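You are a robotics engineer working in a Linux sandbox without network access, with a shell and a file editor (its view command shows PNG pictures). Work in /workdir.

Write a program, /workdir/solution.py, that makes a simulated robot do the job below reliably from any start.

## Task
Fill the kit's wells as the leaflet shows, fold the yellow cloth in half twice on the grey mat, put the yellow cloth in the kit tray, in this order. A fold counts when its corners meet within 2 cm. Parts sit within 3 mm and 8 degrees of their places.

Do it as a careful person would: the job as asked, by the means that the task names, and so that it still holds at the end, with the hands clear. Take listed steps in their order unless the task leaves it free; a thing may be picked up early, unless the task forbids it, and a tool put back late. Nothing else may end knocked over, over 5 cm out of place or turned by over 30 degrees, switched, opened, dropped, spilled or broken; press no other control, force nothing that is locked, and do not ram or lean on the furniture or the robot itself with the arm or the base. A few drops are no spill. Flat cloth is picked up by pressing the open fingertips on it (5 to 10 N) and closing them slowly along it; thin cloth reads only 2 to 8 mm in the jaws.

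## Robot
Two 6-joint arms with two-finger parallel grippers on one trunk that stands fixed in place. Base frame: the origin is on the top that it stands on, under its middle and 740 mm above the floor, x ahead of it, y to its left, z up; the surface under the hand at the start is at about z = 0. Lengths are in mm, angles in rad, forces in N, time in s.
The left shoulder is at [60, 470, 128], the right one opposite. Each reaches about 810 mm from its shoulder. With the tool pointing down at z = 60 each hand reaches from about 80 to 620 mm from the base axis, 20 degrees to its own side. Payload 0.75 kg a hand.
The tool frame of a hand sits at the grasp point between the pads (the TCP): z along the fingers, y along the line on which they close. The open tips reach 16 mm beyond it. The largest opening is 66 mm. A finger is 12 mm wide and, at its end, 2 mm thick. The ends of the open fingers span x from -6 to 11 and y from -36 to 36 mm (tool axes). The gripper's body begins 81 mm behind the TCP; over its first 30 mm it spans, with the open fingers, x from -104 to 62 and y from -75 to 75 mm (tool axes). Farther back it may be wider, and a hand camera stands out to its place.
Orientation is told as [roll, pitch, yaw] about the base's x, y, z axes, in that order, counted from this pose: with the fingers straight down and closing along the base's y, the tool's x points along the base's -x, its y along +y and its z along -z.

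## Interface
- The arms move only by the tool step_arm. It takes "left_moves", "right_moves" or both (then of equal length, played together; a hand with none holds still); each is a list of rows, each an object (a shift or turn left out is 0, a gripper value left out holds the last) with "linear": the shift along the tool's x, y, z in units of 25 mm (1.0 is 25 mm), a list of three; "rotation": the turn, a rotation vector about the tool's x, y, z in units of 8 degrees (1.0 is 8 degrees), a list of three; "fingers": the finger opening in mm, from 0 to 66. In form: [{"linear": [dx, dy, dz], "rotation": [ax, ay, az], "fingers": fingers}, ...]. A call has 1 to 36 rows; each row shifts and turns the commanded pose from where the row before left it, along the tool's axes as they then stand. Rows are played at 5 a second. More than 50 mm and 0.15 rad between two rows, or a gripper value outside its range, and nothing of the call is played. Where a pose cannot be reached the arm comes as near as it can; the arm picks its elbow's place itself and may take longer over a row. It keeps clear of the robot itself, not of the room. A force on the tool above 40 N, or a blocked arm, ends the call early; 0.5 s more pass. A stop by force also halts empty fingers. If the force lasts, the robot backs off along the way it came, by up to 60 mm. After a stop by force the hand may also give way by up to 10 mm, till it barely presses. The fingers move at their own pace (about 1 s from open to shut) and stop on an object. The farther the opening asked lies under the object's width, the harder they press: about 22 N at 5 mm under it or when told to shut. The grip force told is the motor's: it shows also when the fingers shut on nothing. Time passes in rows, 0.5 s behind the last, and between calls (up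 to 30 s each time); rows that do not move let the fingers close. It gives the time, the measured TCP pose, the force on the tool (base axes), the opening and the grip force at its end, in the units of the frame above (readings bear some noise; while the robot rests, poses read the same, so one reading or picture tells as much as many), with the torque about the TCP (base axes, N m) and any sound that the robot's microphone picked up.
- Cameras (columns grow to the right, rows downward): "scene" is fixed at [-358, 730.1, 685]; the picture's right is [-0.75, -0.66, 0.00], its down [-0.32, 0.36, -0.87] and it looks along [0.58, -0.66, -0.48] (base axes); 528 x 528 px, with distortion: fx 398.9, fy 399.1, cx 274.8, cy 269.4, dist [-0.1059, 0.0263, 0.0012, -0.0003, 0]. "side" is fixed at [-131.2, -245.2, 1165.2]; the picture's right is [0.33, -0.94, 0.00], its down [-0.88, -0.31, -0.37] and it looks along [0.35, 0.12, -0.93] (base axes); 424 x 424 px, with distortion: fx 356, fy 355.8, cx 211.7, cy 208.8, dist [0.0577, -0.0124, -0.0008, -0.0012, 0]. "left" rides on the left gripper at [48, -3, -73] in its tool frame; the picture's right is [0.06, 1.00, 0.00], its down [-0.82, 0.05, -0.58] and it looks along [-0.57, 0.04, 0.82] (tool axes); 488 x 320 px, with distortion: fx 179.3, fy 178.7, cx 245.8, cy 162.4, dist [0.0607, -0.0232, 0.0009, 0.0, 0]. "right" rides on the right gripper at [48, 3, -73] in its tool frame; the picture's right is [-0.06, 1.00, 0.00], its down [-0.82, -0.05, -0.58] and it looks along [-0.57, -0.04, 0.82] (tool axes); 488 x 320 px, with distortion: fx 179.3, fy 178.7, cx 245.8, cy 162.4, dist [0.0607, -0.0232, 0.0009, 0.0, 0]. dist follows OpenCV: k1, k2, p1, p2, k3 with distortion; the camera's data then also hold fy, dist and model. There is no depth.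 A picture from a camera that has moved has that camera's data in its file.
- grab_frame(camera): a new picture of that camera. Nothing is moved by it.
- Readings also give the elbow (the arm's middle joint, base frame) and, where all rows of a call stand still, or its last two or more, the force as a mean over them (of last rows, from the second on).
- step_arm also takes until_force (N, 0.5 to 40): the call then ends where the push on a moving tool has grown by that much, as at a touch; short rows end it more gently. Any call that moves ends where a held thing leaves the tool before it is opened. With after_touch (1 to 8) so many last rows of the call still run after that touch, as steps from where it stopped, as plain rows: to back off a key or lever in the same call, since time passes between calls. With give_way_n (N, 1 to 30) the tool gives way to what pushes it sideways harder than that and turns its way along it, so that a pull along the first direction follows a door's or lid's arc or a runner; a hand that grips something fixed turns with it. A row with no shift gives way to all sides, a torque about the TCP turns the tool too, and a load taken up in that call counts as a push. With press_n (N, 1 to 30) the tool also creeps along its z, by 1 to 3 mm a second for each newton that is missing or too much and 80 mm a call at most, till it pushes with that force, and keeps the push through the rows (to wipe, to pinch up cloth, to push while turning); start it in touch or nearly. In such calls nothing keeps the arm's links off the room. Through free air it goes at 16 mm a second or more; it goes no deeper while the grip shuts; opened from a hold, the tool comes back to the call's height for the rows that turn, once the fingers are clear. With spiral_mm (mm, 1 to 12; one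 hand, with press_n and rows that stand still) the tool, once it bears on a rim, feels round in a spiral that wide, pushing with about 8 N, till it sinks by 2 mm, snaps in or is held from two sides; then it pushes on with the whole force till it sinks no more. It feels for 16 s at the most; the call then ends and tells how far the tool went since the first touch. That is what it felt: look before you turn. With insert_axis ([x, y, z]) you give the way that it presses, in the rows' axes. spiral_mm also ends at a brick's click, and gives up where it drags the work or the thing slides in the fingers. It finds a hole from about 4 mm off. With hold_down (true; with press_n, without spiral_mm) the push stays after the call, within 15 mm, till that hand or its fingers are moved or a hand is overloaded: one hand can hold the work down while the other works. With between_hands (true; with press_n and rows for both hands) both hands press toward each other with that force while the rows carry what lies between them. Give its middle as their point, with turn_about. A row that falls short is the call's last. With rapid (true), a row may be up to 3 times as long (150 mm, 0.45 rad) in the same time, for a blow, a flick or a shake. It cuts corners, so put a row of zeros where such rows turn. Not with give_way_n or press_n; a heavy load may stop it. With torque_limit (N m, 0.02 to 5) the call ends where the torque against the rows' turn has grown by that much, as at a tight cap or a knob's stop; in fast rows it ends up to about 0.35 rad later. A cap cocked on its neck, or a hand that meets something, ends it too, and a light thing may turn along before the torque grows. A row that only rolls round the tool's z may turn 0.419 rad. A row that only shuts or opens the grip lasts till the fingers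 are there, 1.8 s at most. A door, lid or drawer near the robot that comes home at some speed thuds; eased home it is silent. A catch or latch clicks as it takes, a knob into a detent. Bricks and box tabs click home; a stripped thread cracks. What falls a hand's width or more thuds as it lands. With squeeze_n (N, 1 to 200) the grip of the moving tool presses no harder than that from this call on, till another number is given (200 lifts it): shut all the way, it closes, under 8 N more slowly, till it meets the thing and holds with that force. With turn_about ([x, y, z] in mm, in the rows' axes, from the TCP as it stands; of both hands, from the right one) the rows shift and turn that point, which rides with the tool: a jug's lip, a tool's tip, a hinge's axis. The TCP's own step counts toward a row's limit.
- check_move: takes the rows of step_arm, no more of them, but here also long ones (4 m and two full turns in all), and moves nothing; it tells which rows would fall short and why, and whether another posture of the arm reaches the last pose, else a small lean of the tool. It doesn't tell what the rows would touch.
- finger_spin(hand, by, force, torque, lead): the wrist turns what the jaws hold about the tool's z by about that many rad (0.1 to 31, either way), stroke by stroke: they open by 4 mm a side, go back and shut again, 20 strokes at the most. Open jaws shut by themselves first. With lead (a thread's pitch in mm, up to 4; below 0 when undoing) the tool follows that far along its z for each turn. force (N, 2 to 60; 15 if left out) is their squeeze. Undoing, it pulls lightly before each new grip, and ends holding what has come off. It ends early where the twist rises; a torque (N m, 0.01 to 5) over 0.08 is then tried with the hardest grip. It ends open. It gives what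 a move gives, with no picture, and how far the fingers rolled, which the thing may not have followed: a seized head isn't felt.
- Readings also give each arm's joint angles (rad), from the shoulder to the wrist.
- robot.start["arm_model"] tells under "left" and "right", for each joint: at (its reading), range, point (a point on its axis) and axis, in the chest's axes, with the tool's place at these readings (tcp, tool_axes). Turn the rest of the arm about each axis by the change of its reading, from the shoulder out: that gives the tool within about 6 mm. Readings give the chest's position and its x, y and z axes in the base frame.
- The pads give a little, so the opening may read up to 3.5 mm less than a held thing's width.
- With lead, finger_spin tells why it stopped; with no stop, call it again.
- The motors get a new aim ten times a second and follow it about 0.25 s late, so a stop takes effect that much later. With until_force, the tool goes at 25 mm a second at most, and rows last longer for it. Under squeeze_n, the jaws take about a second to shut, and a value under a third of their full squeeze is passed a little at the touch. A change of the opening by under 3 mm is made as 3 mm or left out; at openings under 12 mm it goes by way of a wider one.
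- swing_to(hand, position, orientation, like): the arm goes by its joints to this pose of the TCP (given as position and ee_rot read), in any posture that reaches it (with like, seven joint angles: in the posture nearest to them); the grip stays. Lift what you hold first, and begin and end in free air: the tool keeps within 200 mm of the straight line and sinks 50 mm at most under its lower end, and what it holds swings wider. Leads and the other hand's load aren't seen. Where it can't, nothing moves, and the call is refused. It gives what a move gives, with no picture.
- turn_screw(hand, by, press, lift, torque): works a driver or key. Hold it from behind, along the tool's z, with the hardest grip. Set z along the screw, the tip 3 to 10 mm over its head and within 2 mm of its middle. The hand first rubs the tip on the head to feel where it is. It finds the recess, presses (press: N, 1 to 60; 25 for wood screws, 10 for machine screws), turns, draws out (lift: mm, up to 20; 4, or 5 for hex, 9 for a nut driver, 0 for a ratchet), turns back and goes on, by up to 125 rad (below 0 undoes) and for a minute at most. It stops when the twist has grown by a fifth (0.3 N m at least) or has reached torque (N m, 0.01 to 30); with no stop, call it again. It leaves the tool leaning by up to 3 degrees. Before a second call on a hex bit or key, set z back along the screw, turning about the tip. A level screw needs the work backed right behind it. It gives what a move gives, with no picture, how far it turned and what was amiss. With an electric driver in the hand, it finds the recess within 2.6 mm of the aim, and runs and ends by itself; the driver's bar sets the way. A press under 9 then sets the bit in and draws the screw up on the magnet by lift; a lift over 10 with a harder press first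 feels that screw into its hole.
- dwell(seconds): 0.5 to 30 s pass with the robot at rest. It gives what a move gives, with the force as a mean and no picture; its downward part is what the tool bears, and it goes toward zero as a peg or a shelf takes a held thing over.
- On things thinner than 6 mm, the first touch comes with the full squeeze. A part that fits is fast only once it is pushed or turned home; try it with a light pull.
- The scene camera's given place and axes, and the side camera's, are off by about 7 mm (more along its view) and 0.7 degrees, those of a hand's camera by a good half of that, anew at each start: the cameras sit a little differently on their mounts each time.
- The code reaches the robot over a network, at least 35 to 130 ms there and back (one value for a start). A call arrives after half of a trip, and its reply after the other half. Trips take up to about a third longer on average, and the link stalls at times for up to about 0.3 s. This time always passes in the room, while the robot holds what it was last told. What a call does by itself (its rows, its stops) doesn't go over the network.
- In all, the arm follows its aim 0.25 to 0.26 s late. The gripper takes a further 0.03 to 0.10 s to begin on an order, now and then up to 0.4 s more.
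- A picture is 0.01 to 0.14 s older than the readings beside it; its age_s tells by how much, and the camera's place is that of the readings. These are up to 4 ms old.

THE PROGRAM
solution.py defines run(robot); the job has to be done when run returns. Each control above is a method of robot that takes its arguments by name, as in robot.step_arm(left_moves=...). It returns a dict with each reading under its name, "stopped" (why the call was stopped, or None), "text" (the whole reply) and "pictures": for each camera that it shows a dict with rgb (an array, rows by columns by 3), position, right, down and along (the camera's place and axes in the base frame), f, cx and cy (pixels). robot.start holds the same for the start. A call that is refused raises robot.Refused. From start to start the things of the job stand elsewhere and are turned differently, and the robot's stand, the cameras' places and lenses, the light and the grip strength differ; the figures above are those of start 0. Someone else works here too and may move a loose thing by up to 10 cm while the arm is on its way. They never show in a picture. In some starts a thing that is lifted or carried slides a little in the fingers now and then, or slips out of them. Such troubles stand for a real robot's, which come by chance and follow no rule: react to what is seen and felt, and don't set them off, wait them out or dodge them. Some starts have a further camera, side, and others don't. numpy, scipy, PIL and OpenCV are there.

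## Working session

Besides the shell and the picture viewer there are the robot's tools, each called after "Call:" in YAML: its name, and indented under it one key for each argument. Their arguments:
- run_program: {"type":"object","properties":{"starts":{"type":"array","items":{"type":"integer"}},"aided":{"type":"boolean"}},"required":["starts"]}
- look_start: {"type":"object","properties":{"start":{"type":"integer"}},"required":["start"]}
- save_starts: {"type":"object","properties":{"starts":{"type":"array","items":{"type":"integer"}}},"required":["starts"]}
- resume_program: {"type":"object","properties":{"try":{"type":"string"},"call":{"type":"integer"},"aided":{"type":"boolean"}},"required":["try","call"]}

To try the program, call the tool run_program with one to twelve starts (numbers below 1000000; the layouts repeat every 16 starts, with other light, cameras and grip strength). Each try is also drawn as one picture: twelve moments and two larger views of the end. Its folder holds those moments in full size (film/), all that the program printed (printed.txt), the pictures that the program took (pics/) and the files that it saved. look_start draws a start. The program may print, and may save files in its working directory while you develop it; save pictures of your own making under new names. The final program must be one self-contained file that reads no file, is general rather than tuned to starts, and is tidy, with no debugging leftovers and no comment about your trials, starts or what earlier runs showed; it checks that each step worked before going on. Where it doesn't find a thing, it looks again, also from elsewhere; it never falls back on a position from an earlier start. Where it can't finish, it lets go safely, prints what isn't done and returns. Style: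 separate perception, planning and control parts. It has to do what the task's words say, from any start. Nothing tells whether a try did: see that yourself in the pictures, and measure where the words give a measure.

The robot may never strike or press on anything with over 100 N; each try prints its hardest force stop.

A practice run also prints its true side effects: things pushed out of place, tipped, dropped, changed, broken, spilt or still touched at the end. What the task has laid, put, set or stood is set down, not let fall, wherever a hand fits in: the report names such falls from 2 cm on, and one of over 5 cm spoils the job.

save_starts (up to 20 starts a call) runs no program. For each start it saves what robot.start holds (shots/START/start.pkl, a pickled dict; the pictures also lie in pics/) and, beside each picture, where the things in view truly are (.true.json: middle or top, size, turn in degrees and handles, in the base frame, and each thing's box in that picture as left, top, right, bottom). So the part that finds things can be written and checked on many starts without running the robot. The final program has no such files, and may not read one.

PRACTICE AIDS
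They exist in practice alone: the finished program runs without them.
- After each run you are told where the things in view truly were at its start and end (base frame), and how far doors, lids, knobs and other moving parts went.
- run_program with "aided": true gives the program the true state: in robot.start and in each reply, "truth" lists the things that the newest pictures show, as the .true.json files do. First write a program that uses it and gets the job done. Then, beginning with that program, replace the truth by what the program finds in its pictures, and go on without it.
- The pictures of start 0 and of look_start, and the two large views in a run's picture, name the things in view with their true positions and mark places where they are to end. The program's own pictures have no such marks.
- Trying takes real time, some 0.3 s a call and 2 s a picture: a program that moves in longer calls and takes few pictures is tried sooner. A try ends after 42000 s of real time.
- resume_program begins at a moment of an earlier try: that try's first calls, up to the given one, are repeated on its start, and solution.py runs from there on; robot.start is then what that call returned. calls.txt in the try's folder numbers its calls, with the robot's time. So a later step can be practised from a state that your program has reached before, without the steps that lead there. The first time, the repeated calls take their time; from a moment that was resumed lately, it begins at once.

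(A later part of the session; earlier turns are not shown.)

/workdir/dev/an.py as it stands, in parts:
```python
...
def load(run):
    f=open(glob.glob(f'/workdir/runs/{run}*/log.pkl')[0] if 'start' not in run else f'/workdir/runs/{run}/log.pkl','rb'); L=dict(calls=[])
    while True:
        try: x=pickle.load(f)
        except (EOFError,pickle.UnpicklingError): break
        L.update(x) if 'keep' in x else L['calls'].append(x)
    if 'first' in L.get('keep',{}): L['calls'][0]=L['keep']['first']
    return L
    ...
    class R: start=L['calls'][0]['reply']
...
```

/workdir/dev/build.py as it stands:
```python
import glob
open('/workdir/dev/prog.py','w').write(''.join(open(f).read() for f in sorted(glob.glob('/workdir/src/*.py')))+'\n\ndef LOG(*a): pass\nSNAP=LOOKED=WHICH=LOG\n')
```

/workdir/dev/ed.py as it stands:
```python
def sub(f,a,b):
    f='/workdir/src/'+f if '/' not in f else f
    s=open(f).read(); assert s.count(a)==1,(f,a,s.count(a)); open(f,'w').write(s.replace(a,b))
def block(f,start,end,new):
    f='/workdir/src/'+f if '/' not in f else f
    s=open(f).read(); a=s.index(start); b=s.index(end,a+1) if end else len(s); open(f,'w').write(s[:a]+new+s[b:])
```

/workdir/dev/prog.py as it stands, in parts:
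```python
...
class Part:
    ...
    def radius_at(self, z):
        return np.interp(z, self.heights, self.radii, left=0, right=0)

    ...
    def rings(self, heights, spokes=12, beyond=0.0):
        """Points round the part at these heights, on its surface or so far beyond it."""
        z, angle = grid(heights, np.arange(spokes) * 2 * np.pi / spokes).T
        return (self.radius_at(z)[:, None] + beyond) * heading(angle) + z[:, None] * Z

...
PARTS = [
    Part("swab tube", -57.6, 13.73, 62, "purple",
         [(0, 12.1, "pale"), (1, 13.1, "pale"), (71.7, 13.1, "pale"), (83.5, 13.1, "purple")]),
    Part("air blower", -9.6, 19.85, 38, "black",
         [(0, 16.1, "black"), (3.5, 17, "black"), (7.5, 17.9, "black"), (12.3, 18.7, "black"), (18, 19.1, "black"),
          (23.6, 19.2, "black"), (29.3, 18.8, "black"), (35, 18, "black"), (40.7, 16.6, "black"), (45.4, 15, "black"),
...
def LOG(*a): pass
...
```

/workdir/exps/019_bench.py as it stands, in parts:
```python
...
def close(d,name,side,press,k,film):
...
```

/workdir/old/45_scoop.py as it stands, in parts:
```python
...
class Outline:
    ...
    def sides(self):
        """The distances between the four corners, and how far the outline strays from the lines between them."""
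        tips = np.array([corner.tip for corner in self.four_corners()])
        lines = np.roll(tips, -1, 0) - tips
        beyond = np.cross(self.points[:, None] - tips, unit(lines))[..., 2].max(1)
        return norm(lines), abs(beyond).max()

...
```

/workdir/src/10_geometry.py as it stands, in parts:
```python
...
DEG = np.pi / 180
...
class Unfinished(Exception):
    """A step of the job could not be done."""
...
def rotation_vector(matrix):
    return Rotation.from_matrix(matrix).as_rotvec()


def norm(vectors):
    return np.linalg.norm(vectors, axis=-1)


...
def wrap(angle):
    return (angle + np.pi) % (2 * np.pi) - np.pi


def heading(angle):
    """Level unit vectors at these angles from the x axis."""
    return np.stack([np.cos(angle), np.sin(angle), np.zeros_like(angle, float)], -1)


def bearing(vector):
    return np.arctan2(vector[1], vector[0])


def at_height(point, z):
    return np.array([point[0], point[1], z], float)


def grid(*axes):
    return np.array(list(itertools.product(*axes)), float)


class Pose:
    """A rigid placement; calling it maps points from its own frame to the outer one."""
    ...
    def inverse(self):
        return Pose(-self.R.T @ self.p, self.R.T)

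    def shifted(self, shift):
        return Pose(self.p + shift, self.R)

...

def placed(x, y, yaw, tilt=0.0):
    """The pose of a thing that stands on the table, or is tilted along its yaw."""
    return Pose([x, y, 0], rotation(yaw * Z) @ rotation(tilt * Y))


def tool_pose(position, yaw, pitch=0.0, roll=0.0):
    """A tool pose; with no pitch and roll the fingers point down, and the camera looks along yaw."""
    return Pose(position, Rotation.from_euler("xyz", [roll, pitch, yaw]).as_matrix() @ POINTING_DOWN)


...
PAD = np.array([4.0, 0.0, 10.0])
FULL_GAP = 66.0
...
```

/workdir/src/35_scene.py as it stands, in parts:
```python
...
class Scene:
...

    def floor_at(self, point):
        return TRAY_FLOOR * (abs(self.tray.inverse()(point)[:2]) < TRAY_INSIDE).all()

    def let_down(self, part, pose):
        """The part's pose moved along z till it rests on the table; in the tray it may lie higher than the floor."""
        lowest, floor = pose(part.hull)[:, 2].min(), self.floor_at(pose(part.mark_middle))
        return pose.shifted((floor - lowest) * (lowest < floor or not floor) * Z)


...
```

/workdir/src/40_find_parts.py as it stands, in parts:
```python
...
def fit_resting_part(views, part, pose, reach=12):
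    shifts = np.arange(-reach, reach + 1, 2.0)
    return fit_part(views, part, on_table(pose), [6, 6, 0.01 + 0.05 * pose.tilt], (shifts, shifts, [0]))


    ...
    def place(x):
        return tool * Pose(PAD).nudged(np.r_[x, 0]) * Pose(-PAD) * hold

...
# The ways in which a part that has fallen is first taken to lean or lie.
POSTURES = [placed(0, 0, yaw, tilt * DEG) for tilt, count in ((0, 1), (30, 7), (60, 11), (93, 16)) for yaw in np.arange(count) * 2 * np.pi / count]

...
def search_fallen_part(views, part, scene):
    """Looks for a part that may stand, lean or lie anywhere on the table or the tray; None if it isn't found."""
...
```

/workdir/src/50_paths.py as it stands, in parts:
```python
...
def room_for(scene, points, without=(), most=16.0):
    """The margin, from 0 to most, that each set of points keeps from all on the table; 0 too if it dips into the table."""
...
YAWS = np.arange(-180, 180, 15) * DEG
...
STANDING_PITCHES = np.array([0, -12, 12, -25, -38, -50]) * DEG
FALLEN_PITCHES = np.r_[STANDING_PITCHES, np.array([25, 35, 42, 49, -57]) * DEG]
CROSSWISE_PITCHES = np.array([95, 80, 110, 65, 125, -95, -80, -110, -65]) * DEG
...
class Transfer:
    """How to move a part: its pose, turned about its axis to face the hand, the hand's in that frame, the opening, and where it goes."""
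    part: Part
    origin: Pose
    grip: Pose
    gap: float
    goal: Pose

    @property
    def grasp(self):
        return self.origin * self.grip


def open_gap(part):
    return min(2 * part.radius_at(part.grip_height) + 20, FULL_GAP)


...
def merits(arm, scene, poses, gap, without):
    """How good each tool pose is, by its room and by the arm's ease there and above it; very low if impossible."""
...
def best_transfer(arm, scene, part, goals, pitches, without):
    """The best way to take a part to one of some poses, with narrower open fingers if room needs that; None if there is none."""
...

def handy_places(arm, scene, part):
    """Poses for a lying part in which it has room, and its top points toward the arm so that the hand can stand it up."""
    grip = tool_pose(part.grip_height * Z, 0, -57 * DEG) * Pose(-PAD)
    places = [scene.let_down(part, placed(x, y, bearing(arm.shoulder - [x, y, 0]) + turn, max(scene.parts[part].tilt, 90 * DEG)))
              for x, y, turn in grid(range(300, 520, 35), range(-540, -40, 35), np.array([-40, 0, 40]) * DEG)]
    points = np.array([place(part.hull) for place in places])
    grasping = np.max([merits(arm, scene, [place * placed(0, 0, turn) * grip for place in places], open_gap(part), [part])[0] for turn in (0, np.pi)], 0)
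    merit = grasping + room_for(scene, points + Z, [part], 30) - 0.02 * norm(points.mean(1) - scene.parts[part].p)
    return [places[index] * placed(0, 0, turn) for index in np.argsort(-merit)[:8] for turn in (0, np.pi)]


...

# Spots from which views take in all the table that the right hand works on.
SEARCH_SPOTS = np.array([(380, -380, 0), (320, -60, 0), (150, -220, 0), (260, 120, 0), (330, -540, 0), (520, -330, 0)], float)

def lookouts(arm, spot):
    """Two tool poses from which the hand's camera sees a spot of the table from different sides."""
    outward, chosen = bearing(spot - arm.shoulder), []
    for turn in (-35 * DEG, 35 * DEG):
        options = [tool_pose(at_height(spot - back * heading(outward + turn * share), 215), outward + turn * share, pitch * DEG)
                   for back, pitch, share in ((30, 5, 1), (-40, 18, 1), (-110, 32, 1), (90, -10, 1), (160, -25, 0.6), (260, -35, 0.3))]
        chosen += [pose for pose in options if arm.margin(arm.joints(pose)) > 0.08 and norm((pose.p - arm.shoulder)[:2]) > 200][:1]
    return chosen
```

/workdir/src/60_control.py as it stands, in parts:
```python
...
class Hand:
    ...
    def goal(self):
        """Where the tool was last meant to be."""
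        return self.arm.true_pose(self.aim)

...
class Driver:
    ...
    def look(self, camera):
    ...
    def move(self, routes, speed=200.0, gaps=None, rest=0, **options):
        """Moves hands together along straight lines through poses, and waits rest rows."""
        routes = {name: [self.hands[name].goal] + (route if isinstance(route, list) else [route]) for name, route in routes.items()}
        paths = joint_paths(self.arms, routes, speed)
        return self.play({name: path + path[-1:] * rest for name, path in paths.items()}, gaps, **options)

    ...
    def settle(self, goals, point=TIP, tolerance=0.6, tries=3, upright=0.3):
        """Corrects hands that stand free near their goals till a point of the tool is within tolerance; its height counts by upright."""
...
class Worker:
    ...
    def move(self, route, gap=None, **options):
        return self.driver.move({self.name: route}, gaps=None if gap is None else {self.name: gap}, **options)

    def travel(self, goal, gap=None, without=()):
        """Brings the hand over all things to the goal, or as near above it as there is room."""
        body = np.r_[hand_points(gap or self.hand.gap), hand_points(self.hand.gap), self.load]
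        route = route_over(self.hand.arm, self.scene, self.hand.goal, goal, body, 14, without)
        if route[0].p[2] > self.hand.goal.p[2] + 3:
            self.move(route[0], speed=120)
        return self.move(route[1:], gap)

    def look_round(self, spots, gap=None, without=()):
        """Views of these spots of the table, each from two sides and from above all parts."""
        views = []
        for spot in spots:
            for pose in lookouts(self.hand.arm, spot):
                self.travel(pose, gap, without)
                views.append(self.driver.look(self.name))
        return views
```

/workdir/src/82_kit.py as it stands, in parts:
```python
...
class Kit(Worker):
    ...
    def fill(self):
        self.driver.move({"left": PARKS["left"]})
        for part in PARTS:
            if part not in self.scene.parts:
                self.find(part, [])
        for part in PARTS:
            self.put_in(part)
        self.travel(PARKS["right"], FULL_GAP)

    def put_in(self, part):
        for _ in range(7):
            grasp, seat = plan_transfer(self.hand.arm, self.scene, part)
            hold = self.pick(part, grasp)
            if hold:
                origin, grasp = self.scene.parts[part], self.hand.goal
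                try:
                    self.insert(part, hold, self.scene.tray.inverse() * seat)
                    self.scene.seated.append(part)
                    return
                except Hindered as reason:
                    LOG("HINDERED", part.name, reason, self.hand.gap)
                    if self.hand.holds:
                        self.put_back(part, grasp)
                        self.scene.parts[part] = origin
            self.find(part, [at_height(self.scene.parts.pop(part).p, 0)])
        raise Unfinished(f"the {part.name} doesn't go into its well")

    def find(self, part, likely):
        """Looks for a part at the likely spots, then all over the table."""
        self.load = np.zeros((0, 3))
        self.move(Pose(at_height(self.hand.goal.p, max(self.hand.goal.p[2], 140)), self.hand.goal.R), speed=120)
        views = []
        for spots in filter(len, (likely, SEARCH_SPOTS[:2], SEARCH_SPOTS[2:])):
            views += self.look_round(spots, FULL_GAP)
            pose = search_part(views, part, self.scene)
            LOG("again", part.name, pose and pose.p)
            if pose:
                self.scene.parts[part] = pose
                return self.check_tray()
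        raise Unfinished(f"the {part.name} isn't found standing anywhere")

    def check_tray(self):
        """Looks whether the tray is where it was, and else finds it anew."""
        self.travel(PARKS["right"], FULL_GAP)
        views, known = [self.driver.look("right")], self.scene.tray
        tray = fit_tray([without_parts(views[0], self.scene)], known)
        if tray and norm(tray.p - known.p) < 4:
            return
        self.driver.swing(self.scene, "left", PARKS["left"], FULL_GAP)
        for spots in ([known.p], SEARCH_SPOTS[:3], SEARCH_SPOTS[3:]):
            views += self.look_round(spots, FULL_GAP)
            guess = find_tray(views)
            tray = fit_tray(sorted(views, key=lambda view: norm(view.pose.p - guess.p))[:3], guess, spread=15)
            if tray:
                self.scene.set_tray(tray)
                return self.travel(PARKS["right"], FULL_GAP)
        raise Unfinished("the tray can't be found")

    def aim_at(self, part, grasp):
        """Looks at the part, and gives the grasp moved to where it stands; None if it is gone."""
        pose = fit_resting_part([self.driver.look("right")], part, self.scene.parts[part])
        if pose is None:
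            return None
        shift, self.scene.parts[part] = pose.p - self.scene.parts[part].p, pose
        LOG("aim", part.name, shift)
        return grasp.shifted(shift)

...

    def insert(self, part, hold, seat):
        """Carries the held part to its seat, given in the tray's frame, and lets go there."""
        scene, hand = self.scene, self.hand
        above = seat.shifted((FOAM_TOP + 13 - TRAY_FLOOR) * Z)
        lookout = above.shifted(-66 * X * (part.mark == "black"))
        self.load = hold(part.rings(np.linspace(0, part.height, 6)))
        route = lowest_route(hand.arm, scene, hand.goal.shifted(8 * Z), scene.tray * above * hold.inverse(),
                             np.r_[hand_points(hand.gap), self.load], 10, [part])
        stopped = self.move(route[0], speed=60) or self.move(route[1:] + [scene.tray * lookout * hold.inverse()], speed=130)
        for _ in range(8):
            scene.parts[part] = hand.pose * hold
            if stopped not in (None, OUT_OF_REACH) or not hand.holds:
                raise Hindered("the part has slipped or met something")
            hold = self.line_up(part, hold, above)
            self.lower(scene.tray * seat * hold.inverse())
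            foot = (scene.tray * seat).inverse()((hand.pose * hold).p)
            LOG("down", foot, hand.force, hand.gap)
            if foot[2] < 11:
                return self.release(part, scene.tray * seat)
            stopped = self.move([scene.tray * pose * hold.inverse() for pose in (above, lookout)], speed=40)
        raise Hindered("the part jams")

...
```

```bash
cd /workdir; cat dev/ed.py; cat /tmp/mc.py; cat /tmp/l3.py; cat dev/job.py dev/harness.py dev/ab.py
```

```text
def sub(f,a,b):
    f='/workdir/src/'+f if '/' not in f else f
    s=open(f).read(); assert s.count(a)==1,(f,a,s.count(a)); open(f,'w').write(s.replace(a,b))
def block(f,start,end,new):
    f='/workdir/src/'+f if '/' not in f else f
    s=open(f).read(); a=s.index(start); b=s.index(end,a+1) if end else len(s); open(f,'w').write(s[:a]+new+s[b:])
import sys; sys.path.insert(0,'/workdir/dev')
from an import *
import json,time,collections
S=pickle.load(open('/workdir/dev/scenes.pkl','rb')); rng=np.random.default_rng(int(sys.argv[1])); C=collections.Counter()
def layout(k):
    T={t['name']:t for f in glob.glob(f'/workdir/shots/{k}/pics/*.true.json') for t in (lambda j: j if isinstance(j,list) else j.get('things',j.get('truth')))(json.load(open(f))) if 'centre' in t}
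    return {p:Pose(at_height(T[p.name]['centre'],0)) for p in PARTS}
ks=list(S) if isinstance(S,dict) else range(len(S))
for n in range(int(sys.argv[2])):
    k=rng.choice(list(ks)); arms,sc=S[k]; where=layout(k); i=rng.choice([1,1,1,0,2,3,4]); part=PARTS[i]
    sc.parts={p:(sc.tray*p.well if j<i else where[p]) for j,p in enumerate(PARTS)}; sc.seated=PARTS[:i]
    for _ in range(200):
        s=rng.random(); spot=where[part].p*s+(1-s)*(sc.tray*part.well).p+rng.normal(0,30,3)*[1,1,0]
        pose=sc.let_down(part,placed(*spot[:2],rng.uniform(-np.pi,np.pi),(97 if i==1 else 92 if i==2 else 90)*DEG))
        if room_for(sc,pose(part.rings(np.arange(0,part.height,4)))[None]+Z*.5,[part])[0]>0: break
    sc.parts[part]=pose; t=time.time(); tr=plan_transfer(arms['right'],sc,part); out=[]
    for stage in range(2):
        if tr is None: out.append('none'); break
        pitch=round(np.arctan2(-tr.grip.R[0,2],-tr.grip.R[2,2])/DEG)
        out.append(('well' if tr.goal.tilt<.1 else 'lay',pitch,round(tr.gap-open_gap(part))))
        if tr.goal.tilt<.1: break
        sc.parts[part]=tr.goal; out.append(tr.goal.p.round()); tr=plan_transfer(arms['right'],sc,part)
    C[' '.join(o if isinstance(o,str) else o[0] for o in out if not isinstance(o,np.ndarray))]+=1
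    print(k,part.name,pose.p.round(),round(wrap(bearing(pose.R[:,2])-bearing(arms['right'].shoulder-pose.p))/DEG),out,round(time.time()-t,1))
print(C)
import sys; sys.path.insert(0,'/workdir/dev')
from replay import *
import time
P.LOG=lambda *a: a[0]=='fits' and print('   ',*a)
for run,part,pics in (('045_start212',PARTS[1],('070','073')),('045_start212',PARTS[1],('084','086')),('045_start212',PARTS[1],('070','073','084','086')),('045_start215',PARTS[4],('133','135')),('045_start215',PARTS[4],('146','149'))):
    arms,sc,views,looks=unaided(run); V=[v for v in views if v.pic in pics]; print(run,pics); t=time.time()
    p=search_fallen_part(V,part,sc); print(p and (p.p,p.R[:,2]*100),time.time()-t)
"""the whole job under the harness: logs the truth beside what the program sees"""
import os,re
from harness import *
from prog import *
START=int(re.search(r'start(\d+)',os.getcwd()).group(1)) if 'start' in os.getcwd() else 0
def ints(a): return np.round(a).astype(int).tolist()
class TimeUp(BaseException): pass
def apart(r):
    C=r.corners(); return np.sort(norm(C[:,None]-C)[np.triu_indices(4,1)])
def hooks(r,cap=1e9,after=None):
    """after(r,cloth) runs after each look"""
    r.keep.update(looks=[],snaps=[]); survey0=P.survey; make0=P.Cloth.make; r.move=r.made=None
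    def survey(d):
        scene,o=survey0(d); tc=r.truth['kit tray']['centre']; r.off=scene.tray*placed(tc[0],tc[1],0).inverse(); r.d=d
        r.keep.update(arms=d.arms,scene=scene,off=r.off); return scene,o
    def make(c,move): r.move=move; make0(c,move); r.made=move
    def which(c):
        dist=norm((r.off(r.corners())-c.tip)[:,:2]); return f'c{dist.argmin()}@{dist.min():.0f} m{c.merit:.2f}'
    def looked(c,n):
        idx=[i for i,x in enumerate(r.calls) if x['name']=='grab_frame'][-n]; C=r.off(r.corners()); t=r.truth['yellow cloth']; s,sk,st=c.outline.shape()
        m=r.made; r.made=None; kind=m.kind if m else 'none'; r.keep['looks'].append((kind,idx,len(r.calls)))
        seen=('| seen',round(c.outline.area/900),ints(s),round(sk/DEG,1),round(st,1),'ok' if c.outline.has_form(c.form) else 'not')
        if kind in ('first fold','second fold','smooth','stow'):
            end,way=(np.mean([s.poses[i](TIP) for s in m.sweeps.values()],0) for i in (-1,-2)); laid=placed(*end[:2],bearing(end-way))
            r.say('RESULT',kind,'pairs',ints(apart(r)),'C',ints(laid.inverse()(C)),t['top_z'],*seen)
        else: r.say('LOOK',kind,n,ints(C),ints(apart(r)),t['lies_open'],t['top_z'],*seen)
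        if after: after(r,c,kind)
        if r.time>cap and (c.form==0 or c.spoilt): raise TimeUp
    def snap(tag):
        m=r.move; sw=m.sweeps
        if not (tag in ('second fold pinch','clasp down','smooth pinch','stow pinch','smooth land') or (tag.endswith('pinch') and not m.force)): return
        n0=len(r.calls); [r.d.look(n) for n in (min(sw),'scene')]; r.keep['snaps'].append((tag,n0,len(r.calls))); C=r.off(r.corners())
        if m.kind=='second fold':
            a,b=(sw[n].poses[1 if tag.endswith(('tent','down','sunk','pinch')) else -1](TIP) for n in ('left','right')); f=line_across(a,b)[0]
        elif m.kind in ('smooth','stow'):
            p=r.d.hands['right'].pose; f=placed(*p(TIP)[:2],bearing(-sw['right'].side*p.R[:,1]))
        else: f=Pose()
        r.say(tag,ints(f.inverse()(C)),[ints(f.inverse()(r.d.hands[n].pose(TIP))) for n in sorted(sw)],[r.d.hands[n].gap for n in sorted(sw)],r.truth['yellow cloth']['top_z'])
    P.survey,P.Cloth.make,P.WHICH,P.LOOKED,P.SNAP=survey,make,which,looked,snap
def job(cap=1e9,after=None,before=None):
    def body(r):
        hooks(r,cap,after)
        if before: before(r)
        P.print=lambda *a: (r.say('PRINT',*a),print(*a))
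        try: P.run(r)
        except TimeUp: r.say('time up')
    return harnessed(body)
import sys,pickle,time,traceback,shutil
sys.path.insert(0,'/workdir/dev')
import numpy as np
import prog as P
np.set_printoptions(precision=1,suppress=True,linewidth=200)
class Proxy:
    """records every call; keeps the truth; say() writes to log.txt"""
    def __init__(s,robot):
        s._r=robot; s.start=robot.start; s.Refused=robot.Refused; s.calls=[]; s.truth={}; s.t0=time.time(); s.time=0; s.f=open('log.txt','w'); s.keep={}; s.n=0; s.dump=open('log.pkl','wb')
        s._note('start',{},robot.start); shutil.copy('/workdir/dev/prog.py','prog_used.py')
    def _note(s,name,kw,r):
        for t in r.get('truth',[]) or []:
            if 'centre' in t and not(t['name']=='leaflet' and t['centre'][1]>500): s.truth[t['name']]=t
        s.time=r.get('time',s.time); s.last=r
        pickle.dump(dict(name=name,kw=kw,reply=dict(r),truth=dict(s.truth),time=s.time),s.dump); s.calls.append(dict(name=name))
    def __getattr__(s,name):
        if name.startswith('_'): raise AttributeError(name)
        def call(**kw):
            r=getattr(s._r,name)(**kw); s.n+=1; s._note(name,kw,r)
            if r.get('stopped') and 'until_force' not in kw: s.say('STOP',r['stopped'][:150])
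            return r
        return call
    def say(s,*a): print(f'[{s.n} {s.time:.0f}s]',*a,file=s.f,flush=True)
    def corners(s): return np.array(s.truth['yellow cloth']['own_corners'])
    def save(s): pickle.dump(dict(keep=s.keep),s.dump); s.dump.flush(); s.say('real',round(time.time()-s.t0))
def harnessed(body):
    def run(robot):
        r=Proxy(robot); P.LOG=r.say; P.ROBOT=r
        try: body(r)
        except BaseException: r.say(traceback.format_exc()); print(traceback.format_exc().splitlines()[-1][:80])
        finally: r.save()
    return run
"""paired second-fold trials from a resumed moment; each resume pops one variant from exps/queue.txt"""
from bench import *
def pop():
    L=open('/workdir/exps/queue.txt').read().splitlines(); open('/workdir/exps/queue.txt','w').write('\n'.join(L[1:])); return L[0] if L else 'pass'
def revive(r,start,state):
    arms,scene,*rest=pickle.load(open(state,'rb'))
    scene.parts={[q for q in PARTS if q.name==p.name][0]:v for p,v in scene.parts.items()}; scene.seated=[q for q in PARTS if q.name in [p.name for p in scene.seated]]
    class R: pass
    R.start=pickle.load(open(f'/workdir/shots/{start}/start.pkl','rb')); d=Driver(R); d.robot=r; d.arms=arms
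    for n,h in d.hands.items(): h.arm=arms[n]
    d.take(r.dwell(seconds=0.5))
    for n in d.hands: d.synchronise(n)
    r.grab_frame(camera='scene'); tc=r.truth['kit tray']['centre']; r.off=scene.tray*placed(tc[0],tc[1],0).inverse(); r.d=d
    r.keep.update(arms=arms,scene=scene,off=r.off,looks=[],snaps=[])
    return (d,scene,*rest)
V=dict(off={'left':0,'right':0},force=8,gap=44)
def trial(start,state):
    def body(r):
        variant=pop(); exec(variant,globals()); r.say('VARIANT',variant)
        d,scene,o=revive(r,start,state); fs=P.folding_stops
        def stops(line,spots,place,way):
            S=fs(line,spots,place,way)
            for n in S:
                for s in S[n][:2]: s.point=s.point+V['off'][n]*line.R[:,0]
            return S
        P.folding_stops=stops
        move=next(ClothPlanner(d.arms,scene).second_folds(o)); g=Grips(d,scene); sw=move.sweeps; move.force=V['force']; sw['right'].gap=V['gap']
        f0=line_across(*(sw[n].poses[1](TIP) for n in ('left','right')))[0]
        r.say('before',ints(f0.inverse()(r.off(r.corners()))))
        def snap(tag):
            n0=len(r.calls); r.grab_frame(camera='scene')
            if tag.endswith(('down','pinch')): d.look('left')
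            r.keep['snaps'].append((tag,n0,len(r.calls)))
            f=PACKET_PLACES[0] if tag.endswith(('land','left','hang')) else f0
            if tag.endswith('land'): note_order(r)
            r.say(tag,ints(f.inverse()(r.off(r.corners()))),[ints(f.inverse()(d.hands[n].pose(TIP))) for n in sorted(sw)],[d.hands[n].gap for n in sorted(sw)],r.truth['yellow cloth']['top_z'])
        P.SNAP=snap
        g.driver.move({n:s.poses[0].shifted(HOVER*Z) for n,s in sw.items()},gaps={n:s.gap for n,s in sw.items()})
        g.lay(move); stack(r,variant)
        [d.look(n) for n in sw]
    return harnessed(body)
def landing(start,state):
    """from the hang on; V['legs'] = where to stop and log"""
    def body(r):
        variant=pop(); exec(variant,globals()); r.say('VARIANT',variant)
        d,scene,o=revive(r,start,state); g=Grips(d,scene); line,half=middle_line(o,o.long_way(gate_of(scene).R[:,0])); place=PACKET_PLACES[0]
        stops=folding_stops(line*Pose(ARCH_DRAW*Y),{"right":half-ARCH_INSETS["right"],"left":ARCH_INSETS["left"]-half},place,P.PACKET_WAY)
        move=next(ClothPlanner(d.arms,scene).second_folds(o)); sw=move.sweeps; r.order=V.get('order',[0,3,2,1])
        for n in sw:
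            for k,(shift,tilt) in V.get(n,{}).items():
                p=sw[n].poses[k]; sw[n].poses[k]=(Pose(p(TIP))*Pose([0,0,0],rotation(tilt*DEG*place.R[:,1]))*Pose(-p(TIP))*p).shifted(place.R@np.array(shift,float))
        def log(tag):
            r.grab_frame(camera='scene'); C=place.inverse()(r.off(r.corners()))
            r.say(tag,round(pdist(C).max(),1),'T1-B1',ints(C[0]-C[1]),ints(C),[ints(place.inverse()(d.hands[n].pose(TIP))) for n in sorted(sw)],[d.hands[n].gap for n in sorted(sw)],r.truth['yellow cloth']['top_z'])
        log('hang'); k=3
        for end in V.get('legs',[])+[len(sw['left'].poses)]:
            d.move({n:s.poses[k:end] for n,s in sw.items()},speed=V.get('speed',105)); log(f'stop{end-4}'); k=end
        d.settle({n:s.poses[-1] for n,s in sw.items()},tolerance=1.5,tries=2,upright=1); log('land')
        for tag,steps in V.get('after',[]):
            base={n:d.hands[n].goal for n in sw}
            d.move({n:[base[n].shifted(place.R@np.array(s[n] if isinstance(s,dict) else s,float)) for s in steps] for n in sw},speed=V.get('speed2',80)); log(tag)
        g.let_go(sw,V.get('draw',14)); log('left'); d.look('left')
    return harnessed(body)
def arch(start,state,order=(0,1,2,3)):
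    """from the raised arch on"""
    def body(r):
        variant=pop(); exec(variant,globals()); r.say('VARIANT',variant)
        d,scene,o=revive(r,start,state); g=Grips(d,scene); place=PACKET_PLACES[0]; line,half=middle_line(o,o.long_way(gate_of(scene).R[:,0]))
        sw=next(ClothPlanner(d.arms,scene).second_folds(o)).sweeps; L=sw['left']
        L.poses[1]=L.poses[1].shifted(line.R@[V['off']['left'],V.get('inset',0),V.get('up',0)]); L.poses[2:]=[p.shifted(V.get('inset',0)*unit(R(TIP)-p(TIP))) for p,R in zip(L.poses[2:],sw['right'].poses[2:])]
        f0=line_across(*(sw[n].poses[1](TIP) for n in ('left','right')))[0]
        def log(tag,f=place):
            r.grab_frame(camera='scene'); C=f.inverse()(r.off(r.corners()))[list(order)]
            r.say(tag,round(pdist(C).max(),1),'T1-B1',ints(C[0]-C[1]),ints(C),[ints(f.inverse()(d.hands[n].pose(TIP))) for n in sorted(sw)],[d.hands[n].gap for n in sorted(sw)],r.truth['yellow cloth']['top_z'])
        d.move({'left':L.poses[1]},speed=50,gaps={'left':V.get('open',62)}); d.settle({'left':L.poses[1]},tolerance=1.5,tries=2,upright=1)
        if V.get('fast'): d.grip({'left':0})
        else: d.shut_slowly(['left'])
        log('pinch',f0)
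        g.carry(sw,slice(1,4)); log('hang'); g.carry(sw,slice(4,None)); d.settle({n:s.poses[-1] for n,s in sw.items()},tolerance=1.5,tries=2,upright=1); log('land')
        g.let_go(sw,V.get('draw',14)); log('left'); d.look('left')
    return harnessed(body)
```

```bash
cd /workdir; cat > /tmp/e1.py <<'EOF'
import sys; sys.path.insert(0,'/workdir/dev')
from ed import *
sub('10_geometry.py','''    @property
    def facing(self):''','''    @property
    def leans(self):
        return self.tilt > 5 * DEG

    @property
    def facing(self):''')
block('50_paths.py','def handy_places(','# Spots from which views','''def handy_places(arm, scene, part, tilt):
    """Poses in which a part has room and is within easy reach, tilted toward the arm so that the hand can stand it up."""
    grip = tool_pose(part.grip_height * Z, 0, -0.6 * tilt) * Pose(-PAD)
    places = [scene.let_down(part, placed(x, y, bearing(arm.shoulder - [x, y, 0]) + turn, tilt))
              for x, y, turn in grid(range(300, 520, 35), range(-540, -40, 35), np.array([-40, 0, 40]) * DEG if tilt else [0])]
    points = np.array([place(part.hull) for place in places])
    grasping = np.max([merits(arm, scene, [place * placed(0, 0, yaw) * grip for place in places], open_gap(part), [part])[0] for yaw in YAWS[::6]], 0)
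    merit = grasping + room_for(scene, points + Z, [part], 30) - 0.02 * norm(points.mean(1) - scene.parts[part].p)
    return [places[index] * placed(0, 0, yaw) for index in np.argsort(-merit)[:8] for yaw in YAWS]


def plan_seating(arm, scene, part):
    """The best way to take a standing part into its well; None if there is none."""
    seats = [scene.tray * part.well * placed(0, 0, yaw) for yaw in YAWS]
    return None if scene.parts[part].leans else best_transfer(arm, scene, part, seats, STANDING_PITCHES, [part, scene.tray])


def plan_righting(arm, scene, part):
    """The best way to stand a part on a free place of the table, or else to lay it so that this can be done next."""
    for tilt, pitches in ((0, FALLEN_PITCHES), (np.clip(scene.parts[part].tilt, 90 * DEG, 98 * DEG), np.r_[CROSSWISE_PITCHES, FALLEN_PITCHES])):
        transfer = best_transfer(arm, scene, part, handy_places(arm, scene, part, tilt), pitches, [part])
        if transfer:
            return transfer
    raise Unfinished(f"the hand can't get at the {part.name}")


''')
sub('50_paths.py','''def lookouts(arm, spot):
    """Two tool poses from which the hand's camera sees a spot of the table from different sides."""
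    outward, chosen = bearing(spot - arm.shoulder), []
    for turn in (-35 * DEG, 35 * DEG):
        options = [tool_pose(at_height(spot - back * heading(outward + turn * share), 215), outward + turn * share, pitch * DEG)''',
'''def lookouts(arm, spot, close):
    """Tool poses from which the hand's camera sees a spot of the table from different sides, more and lower ones if close."""
    outward, chosen = bearing(spot - arm.shoulder), []
    height, turns = (165, (-90, 0, 90)) if close else (215, (-35, 35))
    for turn in np.array(turns) * DEG:
        options = [tool_pose(at_height(spot - back * heading(outward + turn * share), height), outward + turn * share, pitch * DEG)''')
sub('60_control.py','''    def look_round(self, spots, gap=None, without=()):
        """Views of these spots of the table, each from two sides and from above all parts."""
        views = []
        for spot in spots:
            for pose in lookouts(self.hand.arm, spot):''','''    def look_round(self, spots, gap=None, without=(), close=False):
        """Views of these spots of the table, each from several sides and from above all parts."""
        views = []
        for spot in spots:
            for pose in lookouts(self.hand.arm, spot, close):''')
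sub('35_scene.py','''    def floor_at(self, point):''','''    def is_seated(self, part):
        miss = (self.tray * part.well).inverse() * self.parts[part]
        return norm(miss.p[:2]) < 5 and miss.p[2] < 11 and not miss.leans

    def floor_at(self, point):''')
sub('40_find_parts.py','((0, 1), (30, 7), (60, 11), (93, 16))','((0, 1), (30, 7), (60, 11), (93, 16), (180, 1))')
block('82_kit.py','    def put_in(self, part):','    def check_tray(self):','''    def put_in(self, part):
        """Takes a part into its well; if it is lost on the way it is looked for, and stood up if it has fallen."""
        for _ in range(10):
            seating = plan_seating(self.hand.arm, self.scene, part)
            transfer = seating or plan_righting(self.hand.arm, self.scene, part)
            hold = self.pick(transfer)
            if hold and seating:
                origin = self.scene.parts[part]
                try:
                    return self.insert(part, hold, self.scene.tray.inverse() * seating.goal)
                except Hindered as reason:
                    LOG("HINDERED", part.name, reason, self.hand.gap)
                    self.set_down(part, hold, origin)
            elif hold:
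                self.move(self.hand.goal.shifted(40 * Z), speed=60)
                self.set_down(part, hold, transfer.goal)
            self.find(part, [at_height(self.scene.parts.pop(part).p, 0)])
            if self.scene.is_seated(part):
                return
        raise Unfinished(f"the {part.name} doesn't go into its well")

    def find(self, part, likely):
        """Looks for a part at the likely spots, then all over the table, and once more from close by if it has fallen."""
        self.load = np.zeros((0, 3))
        self.move(Pose(at_height(self.hand.goal.p, max(self.hand.goal.p[2], 140)), self.hand.goal.R), speed=120)
        views = []
        for spots in filter(len, (likely, SEARCH_SPOTS[:2], SEARCH_SPOTS[2:])):
            views += self.look_round(spots, FULL_GAP)
            pose = search_fallen_part(views, part, self.scene)
            if pose and pose.leans:
                views += self.look_round([at_height(pose(part.mark_middle), 0)], close=True)
                pose = search_fallen_part(views, part, self.scene)
            LOG("again", part.name, pose and (pose.p, round(pose.tilt / DEG), round(bearing(pose.R[:, 2]) / DEG)))
            if pose:
                self.scene.parts[part] = pose
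                return self.check_tray()
        raise Unfinished(f"the {part.name} isn't found anywhere")

''')
sub('82_kit.py','''            self.put_in(part)
        self.travel''','''            self.put_in(part)
            self.scene.seated.append(part)
        self.travel''')
block('82_kit.py','    def aim_at(self, part, grasp):','    def insert(self','''    def aim_at(self, part, grip):
        """Looks at the part, and gives the tool's pose for a grip on it where it is now; None if it is gone."""
        known = self.scene.parts[part]
        pose = fit_resting_part([self.driver.look("right")], part, known) or (known if known.leans else None)
        if pose is None:
            return None
        LOG("aim", part.name, pose.p - known.p, rotation_vector(pose.R @ known.R.T) / DEG)
        self.scene.parts[part] = pose
        return pose * grip

    def pick(self, transfer):
        """Grasps a part; gives its pose in the tool frame, or None."""
        part = transfer.part
        self.scene.parts[part] = transfer.origin
        self.travel((transfer.origin * transfer.grip).shifted((part.height - part.grip_height + 20) * Z), transfer.gap)
        grasp = self.aim_at(part, transfer.grip)
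        if grasp is None:
            return None
        self.driver.settle({"right": grasp.shifted((self.hand.goal.p[2] - grasp.p[2]) * Z)}, tolerance=2.5)
        if self.move(grasp, speed=70):
            return None
        grasp = self.aim_at(part, transfer.grip)
        if grasp is None:
            return None
        self.driver.settle({"right": grasp}, tolerance=1.1)
        hold = self.hand.pose.inverse() * self.scene.parts[part]
        self.driver.grip({"right": 0})
        LOG("gripped", self.hand.gap, hold(part.grip_height * Z))
        if abs(self.hand.gap + 3 - 2 * part.radius_at(part.grip_height)) > 9:
            self.driver.grip({"right": transfer.gap})
            return None
        return hold.shifted(-hold(part.grip_height * Z)[1] * Y)

    def set_down(self, part, hold, place):
        """Sets a part down in a place if it is still held, feeling for the table since it may have slid in the fingers."""
        grasp, slide = place * hold.inverse(), (part.height - part.grip_height) * Z
        self.load = hold(np.r_[part.hull, part.hull - slide])
        if self.hand.holds and self.travel(grasp.shifted(slide), without=[part]) and self.hand.holds:
            self.travel(grasp.shifted(slide), without=[part])
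        for _ in range(2):
            if self.hand.holds:
                self.move(grasp.shifted(-2 * Z), speed=22, until_force=6)
        self.scene.parts[part] = self.hand.pose * hold
        self.driver.grip({"right": open_gap(part)})

''')
sub('50_paths.py','''    goal: Pose

    @property
    def grasp(self):
        return self.origin * self.grip
''','''    goal: Pose
''')
EOF
python3 /tmp/e1.py; grep -n "look_round\|lookouts\|\.facing\|plan_transfer" src/*.py; python3 dev/build.py
```

```text
src/50_paths.py:258:def lookouts(arm, spot, close):
src/55_cloth_plans.py:426:def cloth_lookouts(arm, spot, spread):
src/60_control.py:266:    def look_round(self, spots, gap=None, without=(), close=False):
src/60_control.py:270:            for pose in lookouts(self.hand.arm, spot, close):
src/82_kit.py:50:            views += self.look_round(spots, FULL_GAP)
src/82_kit.py:53:                views += self.look_round([at_height(pose(part.mark_middle), 0)], close=True)
src/82_kit.py:70:            views += self.look_round(spots, FULL_GAP)
src/82_kit.py:179:        if not (is_seen_at([self.driver.look("right")], part, seat) or is_seen_at(self.look_round([at_height(seat.p, 0)], FULL_GAP), part, seat)):
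src/84_cloth.py:76:            for pose in cloth_lookouts(self.driver.arms[name], spot, {SHEET: 150, STRIP: 90}.get(self.form, 70)):
```

```bash
cd /workdir; cat > /tmp/e1.py <<'EOF'
import sys; sys.path.insert(0,'/workdir/dev')
from ed import *
block('10_geometry.py','''
    @property
    def facing(self):''','''

def placed(''','')
block('82_kit.py','    def set_down(self','    def insert(self','''    def set_down(self, part, hold, place):
        """Sets the held part down in a place, feeling for the table since it may have slid in the fingers."""
        grasp, slide = place * hold.inverse(), (part.height - part.grip_height) * Z
        self.load = hold(np.r_[part.hull, part.hull - slide])
        self.move(self.hand.goal.shifted(40 * Z), speed=60)
        for _ in range(2):
            if self.hand.holds and not self.travel(grasp.shifted(slide), without=[part]):
                break
        for _ in range(2):
            if self.hand.holds:
                self.move(grasp.shifted(-2 * Z), speed=22, until_force=6)
        self.scene.parts[part] = self.hand.pose * hold
        self.driver.grip({"right": open_gap(part)})

''')
sub('82_kit.py','''                    self.set_down(part, hold, origin)
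            elif hold:
                self.move(self.hand.goal.shifted(40 * Z), speed=60)
''','''                    if self.hand.holds:
                        self.set_down(part, hold, origin)
            elif hold:
''')
sub('60_control.py','def look_round(self, spots, gap=None, without=(), close=False):','def look_round(self, spots, close=False):')
sub('60_control.py','self.travel(pose, gap, without)','self.travel(pose, FULL_GAP)')
s=open('/workdir/src/82_kit.py').read().replace('self.look_round(spots, FULL_GAP)','self.look_round(spots)').replace('self.look_round([at_height(seat.p, 0)], FULL_GAP)','self.look_round([at_height(seat.p, 0)])'); open('/workdir/src/82_kit.py','w').write(s)
EOF
python3 /tmp/e1.py; python3 dev/build.py; sed -n 85,105p src/10_geometry.py; grep -n "Worker" src/*.py
cat > /tmp/mc.py <<'EOF'
import sys; sys.path.insert(0,'/workdir/dev')
from an import *
import json,time,collections
S=pickle.load(open('/workdir/dev/scenes.pkl','rb')); rng=np.random.default_rng(int(sys.argv[1])); C=collections.Counter()
def layout(k):
    T={t['name']:t for f in glob.glob(f'/workdir/shots/{k}/pics/*.true.json') for t in (lambda j: j if isinstance(j,list) else j.get('things',j.get('truth')))(json.load(open(f))) if 'centre' in t}
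    return {p:Pose(at_height(T[p.name]['centre'],0)) for p in PARTS}
ks=list(S) if isinstance(S,dict) else range(len(S))
for n in range(int(sys.argv[2])):
    k=rng.choice(list(ks)); arms,sc=S[k]; where=layout(k); i=rng.choice([1,1,1,0,2,3,4,4]); part=PARTS[i]; arm=arms['right']
    sc.parts={p:(sc.tray*p.well if j<i else where[p]) for j,p in enumerate(PARTS)}; sc.seated=PARTS[:i]
    for _ in range(200):
        s=rng.random(); spot=where[part].p*s+(1-s)*(sc.tray*part.well).p+rng.normal(0,30,3)*[1,1,0]
        pose=sc.let_down(part,placed(*spot[:2],rng.uniform(-np.pi,np.pi),(97 if i==1 else 92 if i==2 else rng.choice([90,90,180]) if i==4 else 90)*DEG))
        if room_for(sc,pose(part.rings(np.arange(0,part.height,4)))[None]+Z*.5,[part])[0]>0: break
    sc.parts[part]=pose; t=time.time(); out=[]
    for stage in range(4):
        s=plan_seating(arm,sc,part)
        try: tr=s or plan_righting(arm,sc,part)
        except Unfinished: out.append('none'); break
        pitch=round(np.arctan2(-tr.grip.R[0,2],-tr.grip.R[2,2])/DEG)
        out.append(('well' if s else 'lay' if tr.goal.leans else 'stand',pitch,round(tr.gap-open_gap(part))))
        if s: break
        sc.parts[part]=tr.goal; out.append(tr.goal.p.round())
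    C[' '.join(o if isinstance(o,str) else o[0] for o in out if not isinstance(o,np.ndarray))]+=1
    print(k,part.name,pose.p.round(),round(pose.tilt/DEG),round(wrap(bearing(pose.R[:,2])-bearing(arms['right'].shoulder-pose.p))/DEG),'tray',sc.tray.inverse()(pose(part.grip_height*Z)).round(),out,round(time.time()-t,1))
print(C)
EOF
(python3 /tmp/mc.py 1 25 > /tmp/mc1.txt &  python3 /tmp/mc.py 2 25 > /tmp/mc2.txt; wait); cat /tmp/mc1.txt /tmp/mc2.txt | sed 's/array//g'
```

```text
    def inverse(self):
        return Pose(-self.R.T @ self.p, self.R.T)

    def shifted(self, shift):
        return Pose(self.p + shift, self.R)

    def nudged(self, twist):
        """Shifted by twist[:3] and turned about its own origin by twist[3:]."""
        return Pose(self.p + twist[:3], rotation(twist[3:]) @ self.R)

    @property
    def yaw(self):
        return bearing(self.R[:, 0])

    @property
    def tilt(self):
        return np.arccos(np.clip(self.R[2, 2], -1, 1))

    @property
    def leans(self):
        return self.tilt > 5 * DEG
src/60_control.py:247:class Worker:
src/82_kit.py:7:class Kit(Worker):
7 dust brush [ 356. -301.   14.] 92 123 tray [ 262. -102.   13.] [('lay', 95, 0), ([ 335., -330.,   14.]), ('stand', 35, 0), ([ 335., -365.,    0.]), ('well', -12, 0)] 10.8
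4 putty jar [ 290. -257.   22.] 90 102 tray [192. -58.  22.] [('lay', 80, 0), ([ 300., -400.,   22.]), ('stand', 35, 0), ([ 300., -400.,    0.]), ('well', 0, 0)] 10.0
14 air blower [ 305. -381.   22.] 97 38 tray [ 166. -191.   18.] [('stand', 42, 0), ([ 405., -400.,    0.]), ('well', 0, 0)] 2.7
4 putty jar [ 342. -274.   45.] 180 -174 tray [214. -54.   8.] ['none'] 8.1
14 swab tube [ 298. -151.   13.] 90 -130 tray [161. 132.  13.] [('lay', 65, -11), ([ 370., -155.,   13.]), ('stand', -50, 0), ([ 335., -120.,    0.]), ('well', 0, 0)] 10.5
0 putty jar [ 195. -423.   22.] 90 -147 tray [  92. -174.   22.] [('stand', -57, 0), ([ 335., -365.,    0.]), ('well', 0, 0)] 2.8
10 swab tube [ 273. -278.   13.] 90 170 tray [201. -23.  13.] ['none'] 9.1
13 putty jar [ 284. -311.   22.] 90 -158 tray [172. -61.  22.] [('stand', 35, 0), ([ 335., -400.,    0.]), ('well', 0, 0)] 4.6
4 air blower [ 307. -106.   22.] 97 140 tray [215. 125.  18.] [('lay', 95, 0), ([ 300., -400.,   22.]), ('stand', 42, 0), ([ 370., -470.,    0.]), ('well', 0, 0)] 13.4
14 air blower [ 419. -385.   22.] 97 79 tray [ 303. -198.   18.] [('stand', 42, 0), ([ 440., -435.,    0.]), ('well', 0, 0)] 3.9
14 putty jar [ 296. -220.   22.] 90 -167 tray [193.  35.  22.] [('stand', -57, 0), ([ 335., -120.,    0.]), ('well', 0, 0)] 4.1
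6 air blower [ 303. -243.   22.] 97 -130 tray [177.  14.  18.] [('stand', -57, 0), ([ 335., -190.,    0.]), ('well', 0, 0)] 2.9
8 spray bottle [ 241. -319.   17.] 90 136 tray [ 219. -103.   17.] [('stand', -57, 0), ([ 335., -330.,    0.]), ('well', 0, 0)] 3.4
8 dust brush [231. -68.  14.] 92 -61 tray [116. 148.  13.] ['none'] 9.9
3 putty jar [ 417. -406.   22.] 90 -80 tray [ 280. -147.   22.] [('stand', 35, 0), ([ 475., -400.,    0.]), ('well', 0, 0)] 4.2
10 spray bottle [ 277. -255.   17.] 90 95 tray [192. -68.  17.] [('stand', 35, 0), ([ 300., -400.,    0.]), ('well', 0, 0)] 4.0
10 putty jar [ 373. -138.   22.] 90 57 tray [256.  48.  22.] [('stand', -57, 0), ([370., -85.,   0.]), ('well', 0, 0)] 4.0
11 putty jar [ 290. -206.   22.] 90 142 tray [201.  24.  22.] [('lay', 80, 0), ([ 335., -330.,   22.]), ('stand', 35, 0), ([ 370., -295.,    0.]), ('well', 0, 0)] 15.2
13 dust brush [248. -29.  14.] 92 -169 tray [125. 231.  13.] [('lay', 95, 0), ([ 370., -365.,   14.]), ('stand', 35, 0), ([ 335., -400.,    0.]), ('well', -12, 0)] 14.6
15 air blower [ 335. -225.   22.] 97 88 tray [234. -36.  18.] [('lay', 110, 0), ([ 440., -470.,   22.]), ('stand', 42, 0), ([ 405., -505.,    0.]), ('well', 0, 0)] 14.1
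2 air blower [ 278. -407.   22.] 97 138 tray [ 192. -200.   18.] [('stand', 42, 0), ([ 335., -470.,    0.]), ('well', 0, 0)] 3.5
10 spray bottle [ 330. -322.   17.] 90 -118 tray [204. -48.  17.] [('lay', 95, 0), ([ 370., -295.,   17.]), ('stand', 35, 0), ([ 440., -365.,    0.]), ('well', 0, 0)] 15.0
11 air blower [ 221. -360.   22.] 97 25 tray [  78. -170.   18.] [('lay', 95, 0), ([ 370., -400.,   22.]), ('stand', 42, 0), ([ 370., -470.,    0.]), ('well', 0, 0)] 14.0
11 air blower [ 230. -460.   22.] 97 -133 tray [ 130. -208.   18.] [('stand', -57, 0), ([ 335., -435.,    0.]), ('well', 0, 0)] 3.7
1 air blower [ 336. -318.   22.] 97 130 tray [ 248. -110.   18.] [('lay', 95, 0), ([ 370., -260.,   22.]), ('stand', 42, 0), ([ 370., -330.,    0.]), ('well', 0, 0)] 14.2
Counter({'stand well': 12, 'lay stand well': 10, 'none': 3})
13 air blower [ 338. -368.   22.] 97 104 tray [ 227. -180.   18.] [('stand', 42, 0), ([ 335., -435.,    0.]), ('well', 0, 0)] 3.7
8 dust brush [231. -97.  14.] 92 104 tray [198. 116.  13.] [('lay', 95, 0), ([ 300., -400.,   14.]), ('stand', 35, 0), ([ 335., -470.,    0.]), ('well', -12, 0)] 12.0
8 spray bottle [ 269. -296.   17.] 90 174 tray [238. -47.  17.] [('lay', 95, 0), ([ 300., -365.,   17.]), ('stand', 35, 0), ([ 335., -400.,    0.]), ('well', 0, 0)] 10.6
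7 putty jar [ 283. -120.   22.] 90 122 tray [190.  98.  22.] [('lay', 80, 0), ([ 370., -225.,   22.]), ('stand', 35, 0), ([ 370., -155.,    0.]), ('well', 0, 0)] 12.7
10 spray bottle [ 320. -271.   17.] 90 -145 tray [210.  -0.  17.] ['none'] 8.8
5 dust brush [ 310. -150.   14.] 92 13 tray [167.  34.  13.] [('lay', 95, 0), ([ 370., -365.,   14.]), ('stand', 35, 0), ([ 335., -400.,    0.]), ('well', -12, 0)] 12.2
6 putty jar [ 334. -279.   22.] 90 -125 tray [210. -23.  22.] [('stand', 35, 0), ([ 370., -225.,    0.]), ('well', 0, 0)] 3.7
8 putty jar [ 336. -218.   22.] 90 -162 tray [280.  34.  22.] [('lay', 95, -11), ([ 300., -120.,   22.]), ('stand', -57, 0), ([300., -50.,   0.]), ('well', 0, 0)] 13.2
15 putty jar [ 304. -421.   45.] 180 -150 tray [ 179. -203.    8.] ['none'] 10.1
1 air blower [ 272. -295.   22.] 97 178 tray [177. -51.  18.] [('stand', 42, 0), ([ 370., -330.,    0.]), ('well', 0, 0)] 3.7
3 air blower [ 326. -270.   22.] 97 69 tray [212. -81.  18.] [('lay', 125, 0), ([335., -85.,  22.]), ('stand', 42, 0), ([370., -50.,   0.]), ('well', 0, 0)] 14.7
15 putty jar [ 291. -430.   22.] 90 168 tray [ 203. -213.   22.] [('stand', -50, 0), ([ 335., -470.,    0.]), ('well', 0, 0)] 4.0
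8 putty jar [ 279. -224.   45.] 180 -25 tray [205.  -4.   8.] ['none'] 11.5
13 swab tube [323. -22.  13.] 90 28 tray [190. 135.  13.] [('lay', 95, 0), ([ 510., -400.,   13.]), ('stand', 35, 0), ([ 475., -470.,    0.]), ('well', 0, 0)] 14.2
15 putty jar [ 271. -397.   45.] 180 -137 tray [ 146. -179.    8.] ['none'] 10.9
10 putty jar [ 327. -151.   22.] 90 -54 tray [165.  73.  22.] [('lay', 110, 0), ([ 370., -225.,   22.]), ('stand', 35, 0), ([ 370., -155.,    0.]), ('well', 0, 0)] 15.1
3 putty jar [ 328. -273.   22.] 90 93 tray [227. -77.  22.] [('stand', 35, 0), ([ 370., -295.,    0.]), ('well', 0, 0)] 3.3
10 air blower [ 303. -336.   22.] 97 98 tray [ 202. -145.   18.] [('stand', 42, 0), ([ 300., -435.,    0.]), ('well', 0, 0)] 4.0
13 spray bottle [ 270. -164.   17.] 90 109 tray [189.  41.  17.] [('lay', 95, 0), ([ 335., -400.,   17.]), ('stand', 35, 0), ([ 335., -435.,    0.]), ('well', 0, 0)] 13.9
10 air blower [ 283. -387.   22.] 97 138 tray [ 195. -180.   18.] [('stand', 42, 0), ([ 300., -470.,    0.]), ('well', 0, 0)] 3.8
4 air blower [ 323. -222.   22.] 97 93 tray [222. -28.  18.] ['none'] 10.4
3 swab tube [ 293. -114.   13.] 90 -157 tray [180. 171.  13.] [('lay', 95, 0), ([370., -50.,  13.]), ('stand', 49, 0), ([300., -50.,   0.]), ('well', 0, 0)] 15.1
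13 dust brush [302. -44.  14.] 92 -171 tray [186. 213.  13.] [('lay', 95, 0), ([ 370., -365.,   14.]), ('stand', 35, 0), ([ 335., -400.,    0.]), ('well', -12, 0)] 14.3
14 swab tube [ 302. -197.   13.] 90 -176 tray [218.  76.  13.] [('lay', -95, 0), ([ 370., -155.,   13.]), ('stand', -50, 0), ([ 335., -120.,    0.]), ('well', 0, 0)] 9.8
0 spray bottle [ 345. -180.   17.] 90 13 tray [193.  -5.  17.] [('stand', 49, -11), ([ 370., -120.,    0.]), ('well', 0, 0)] 2.5
Counter({'lay stand well': 12, 'stand well': 8, 'none': 5})
```

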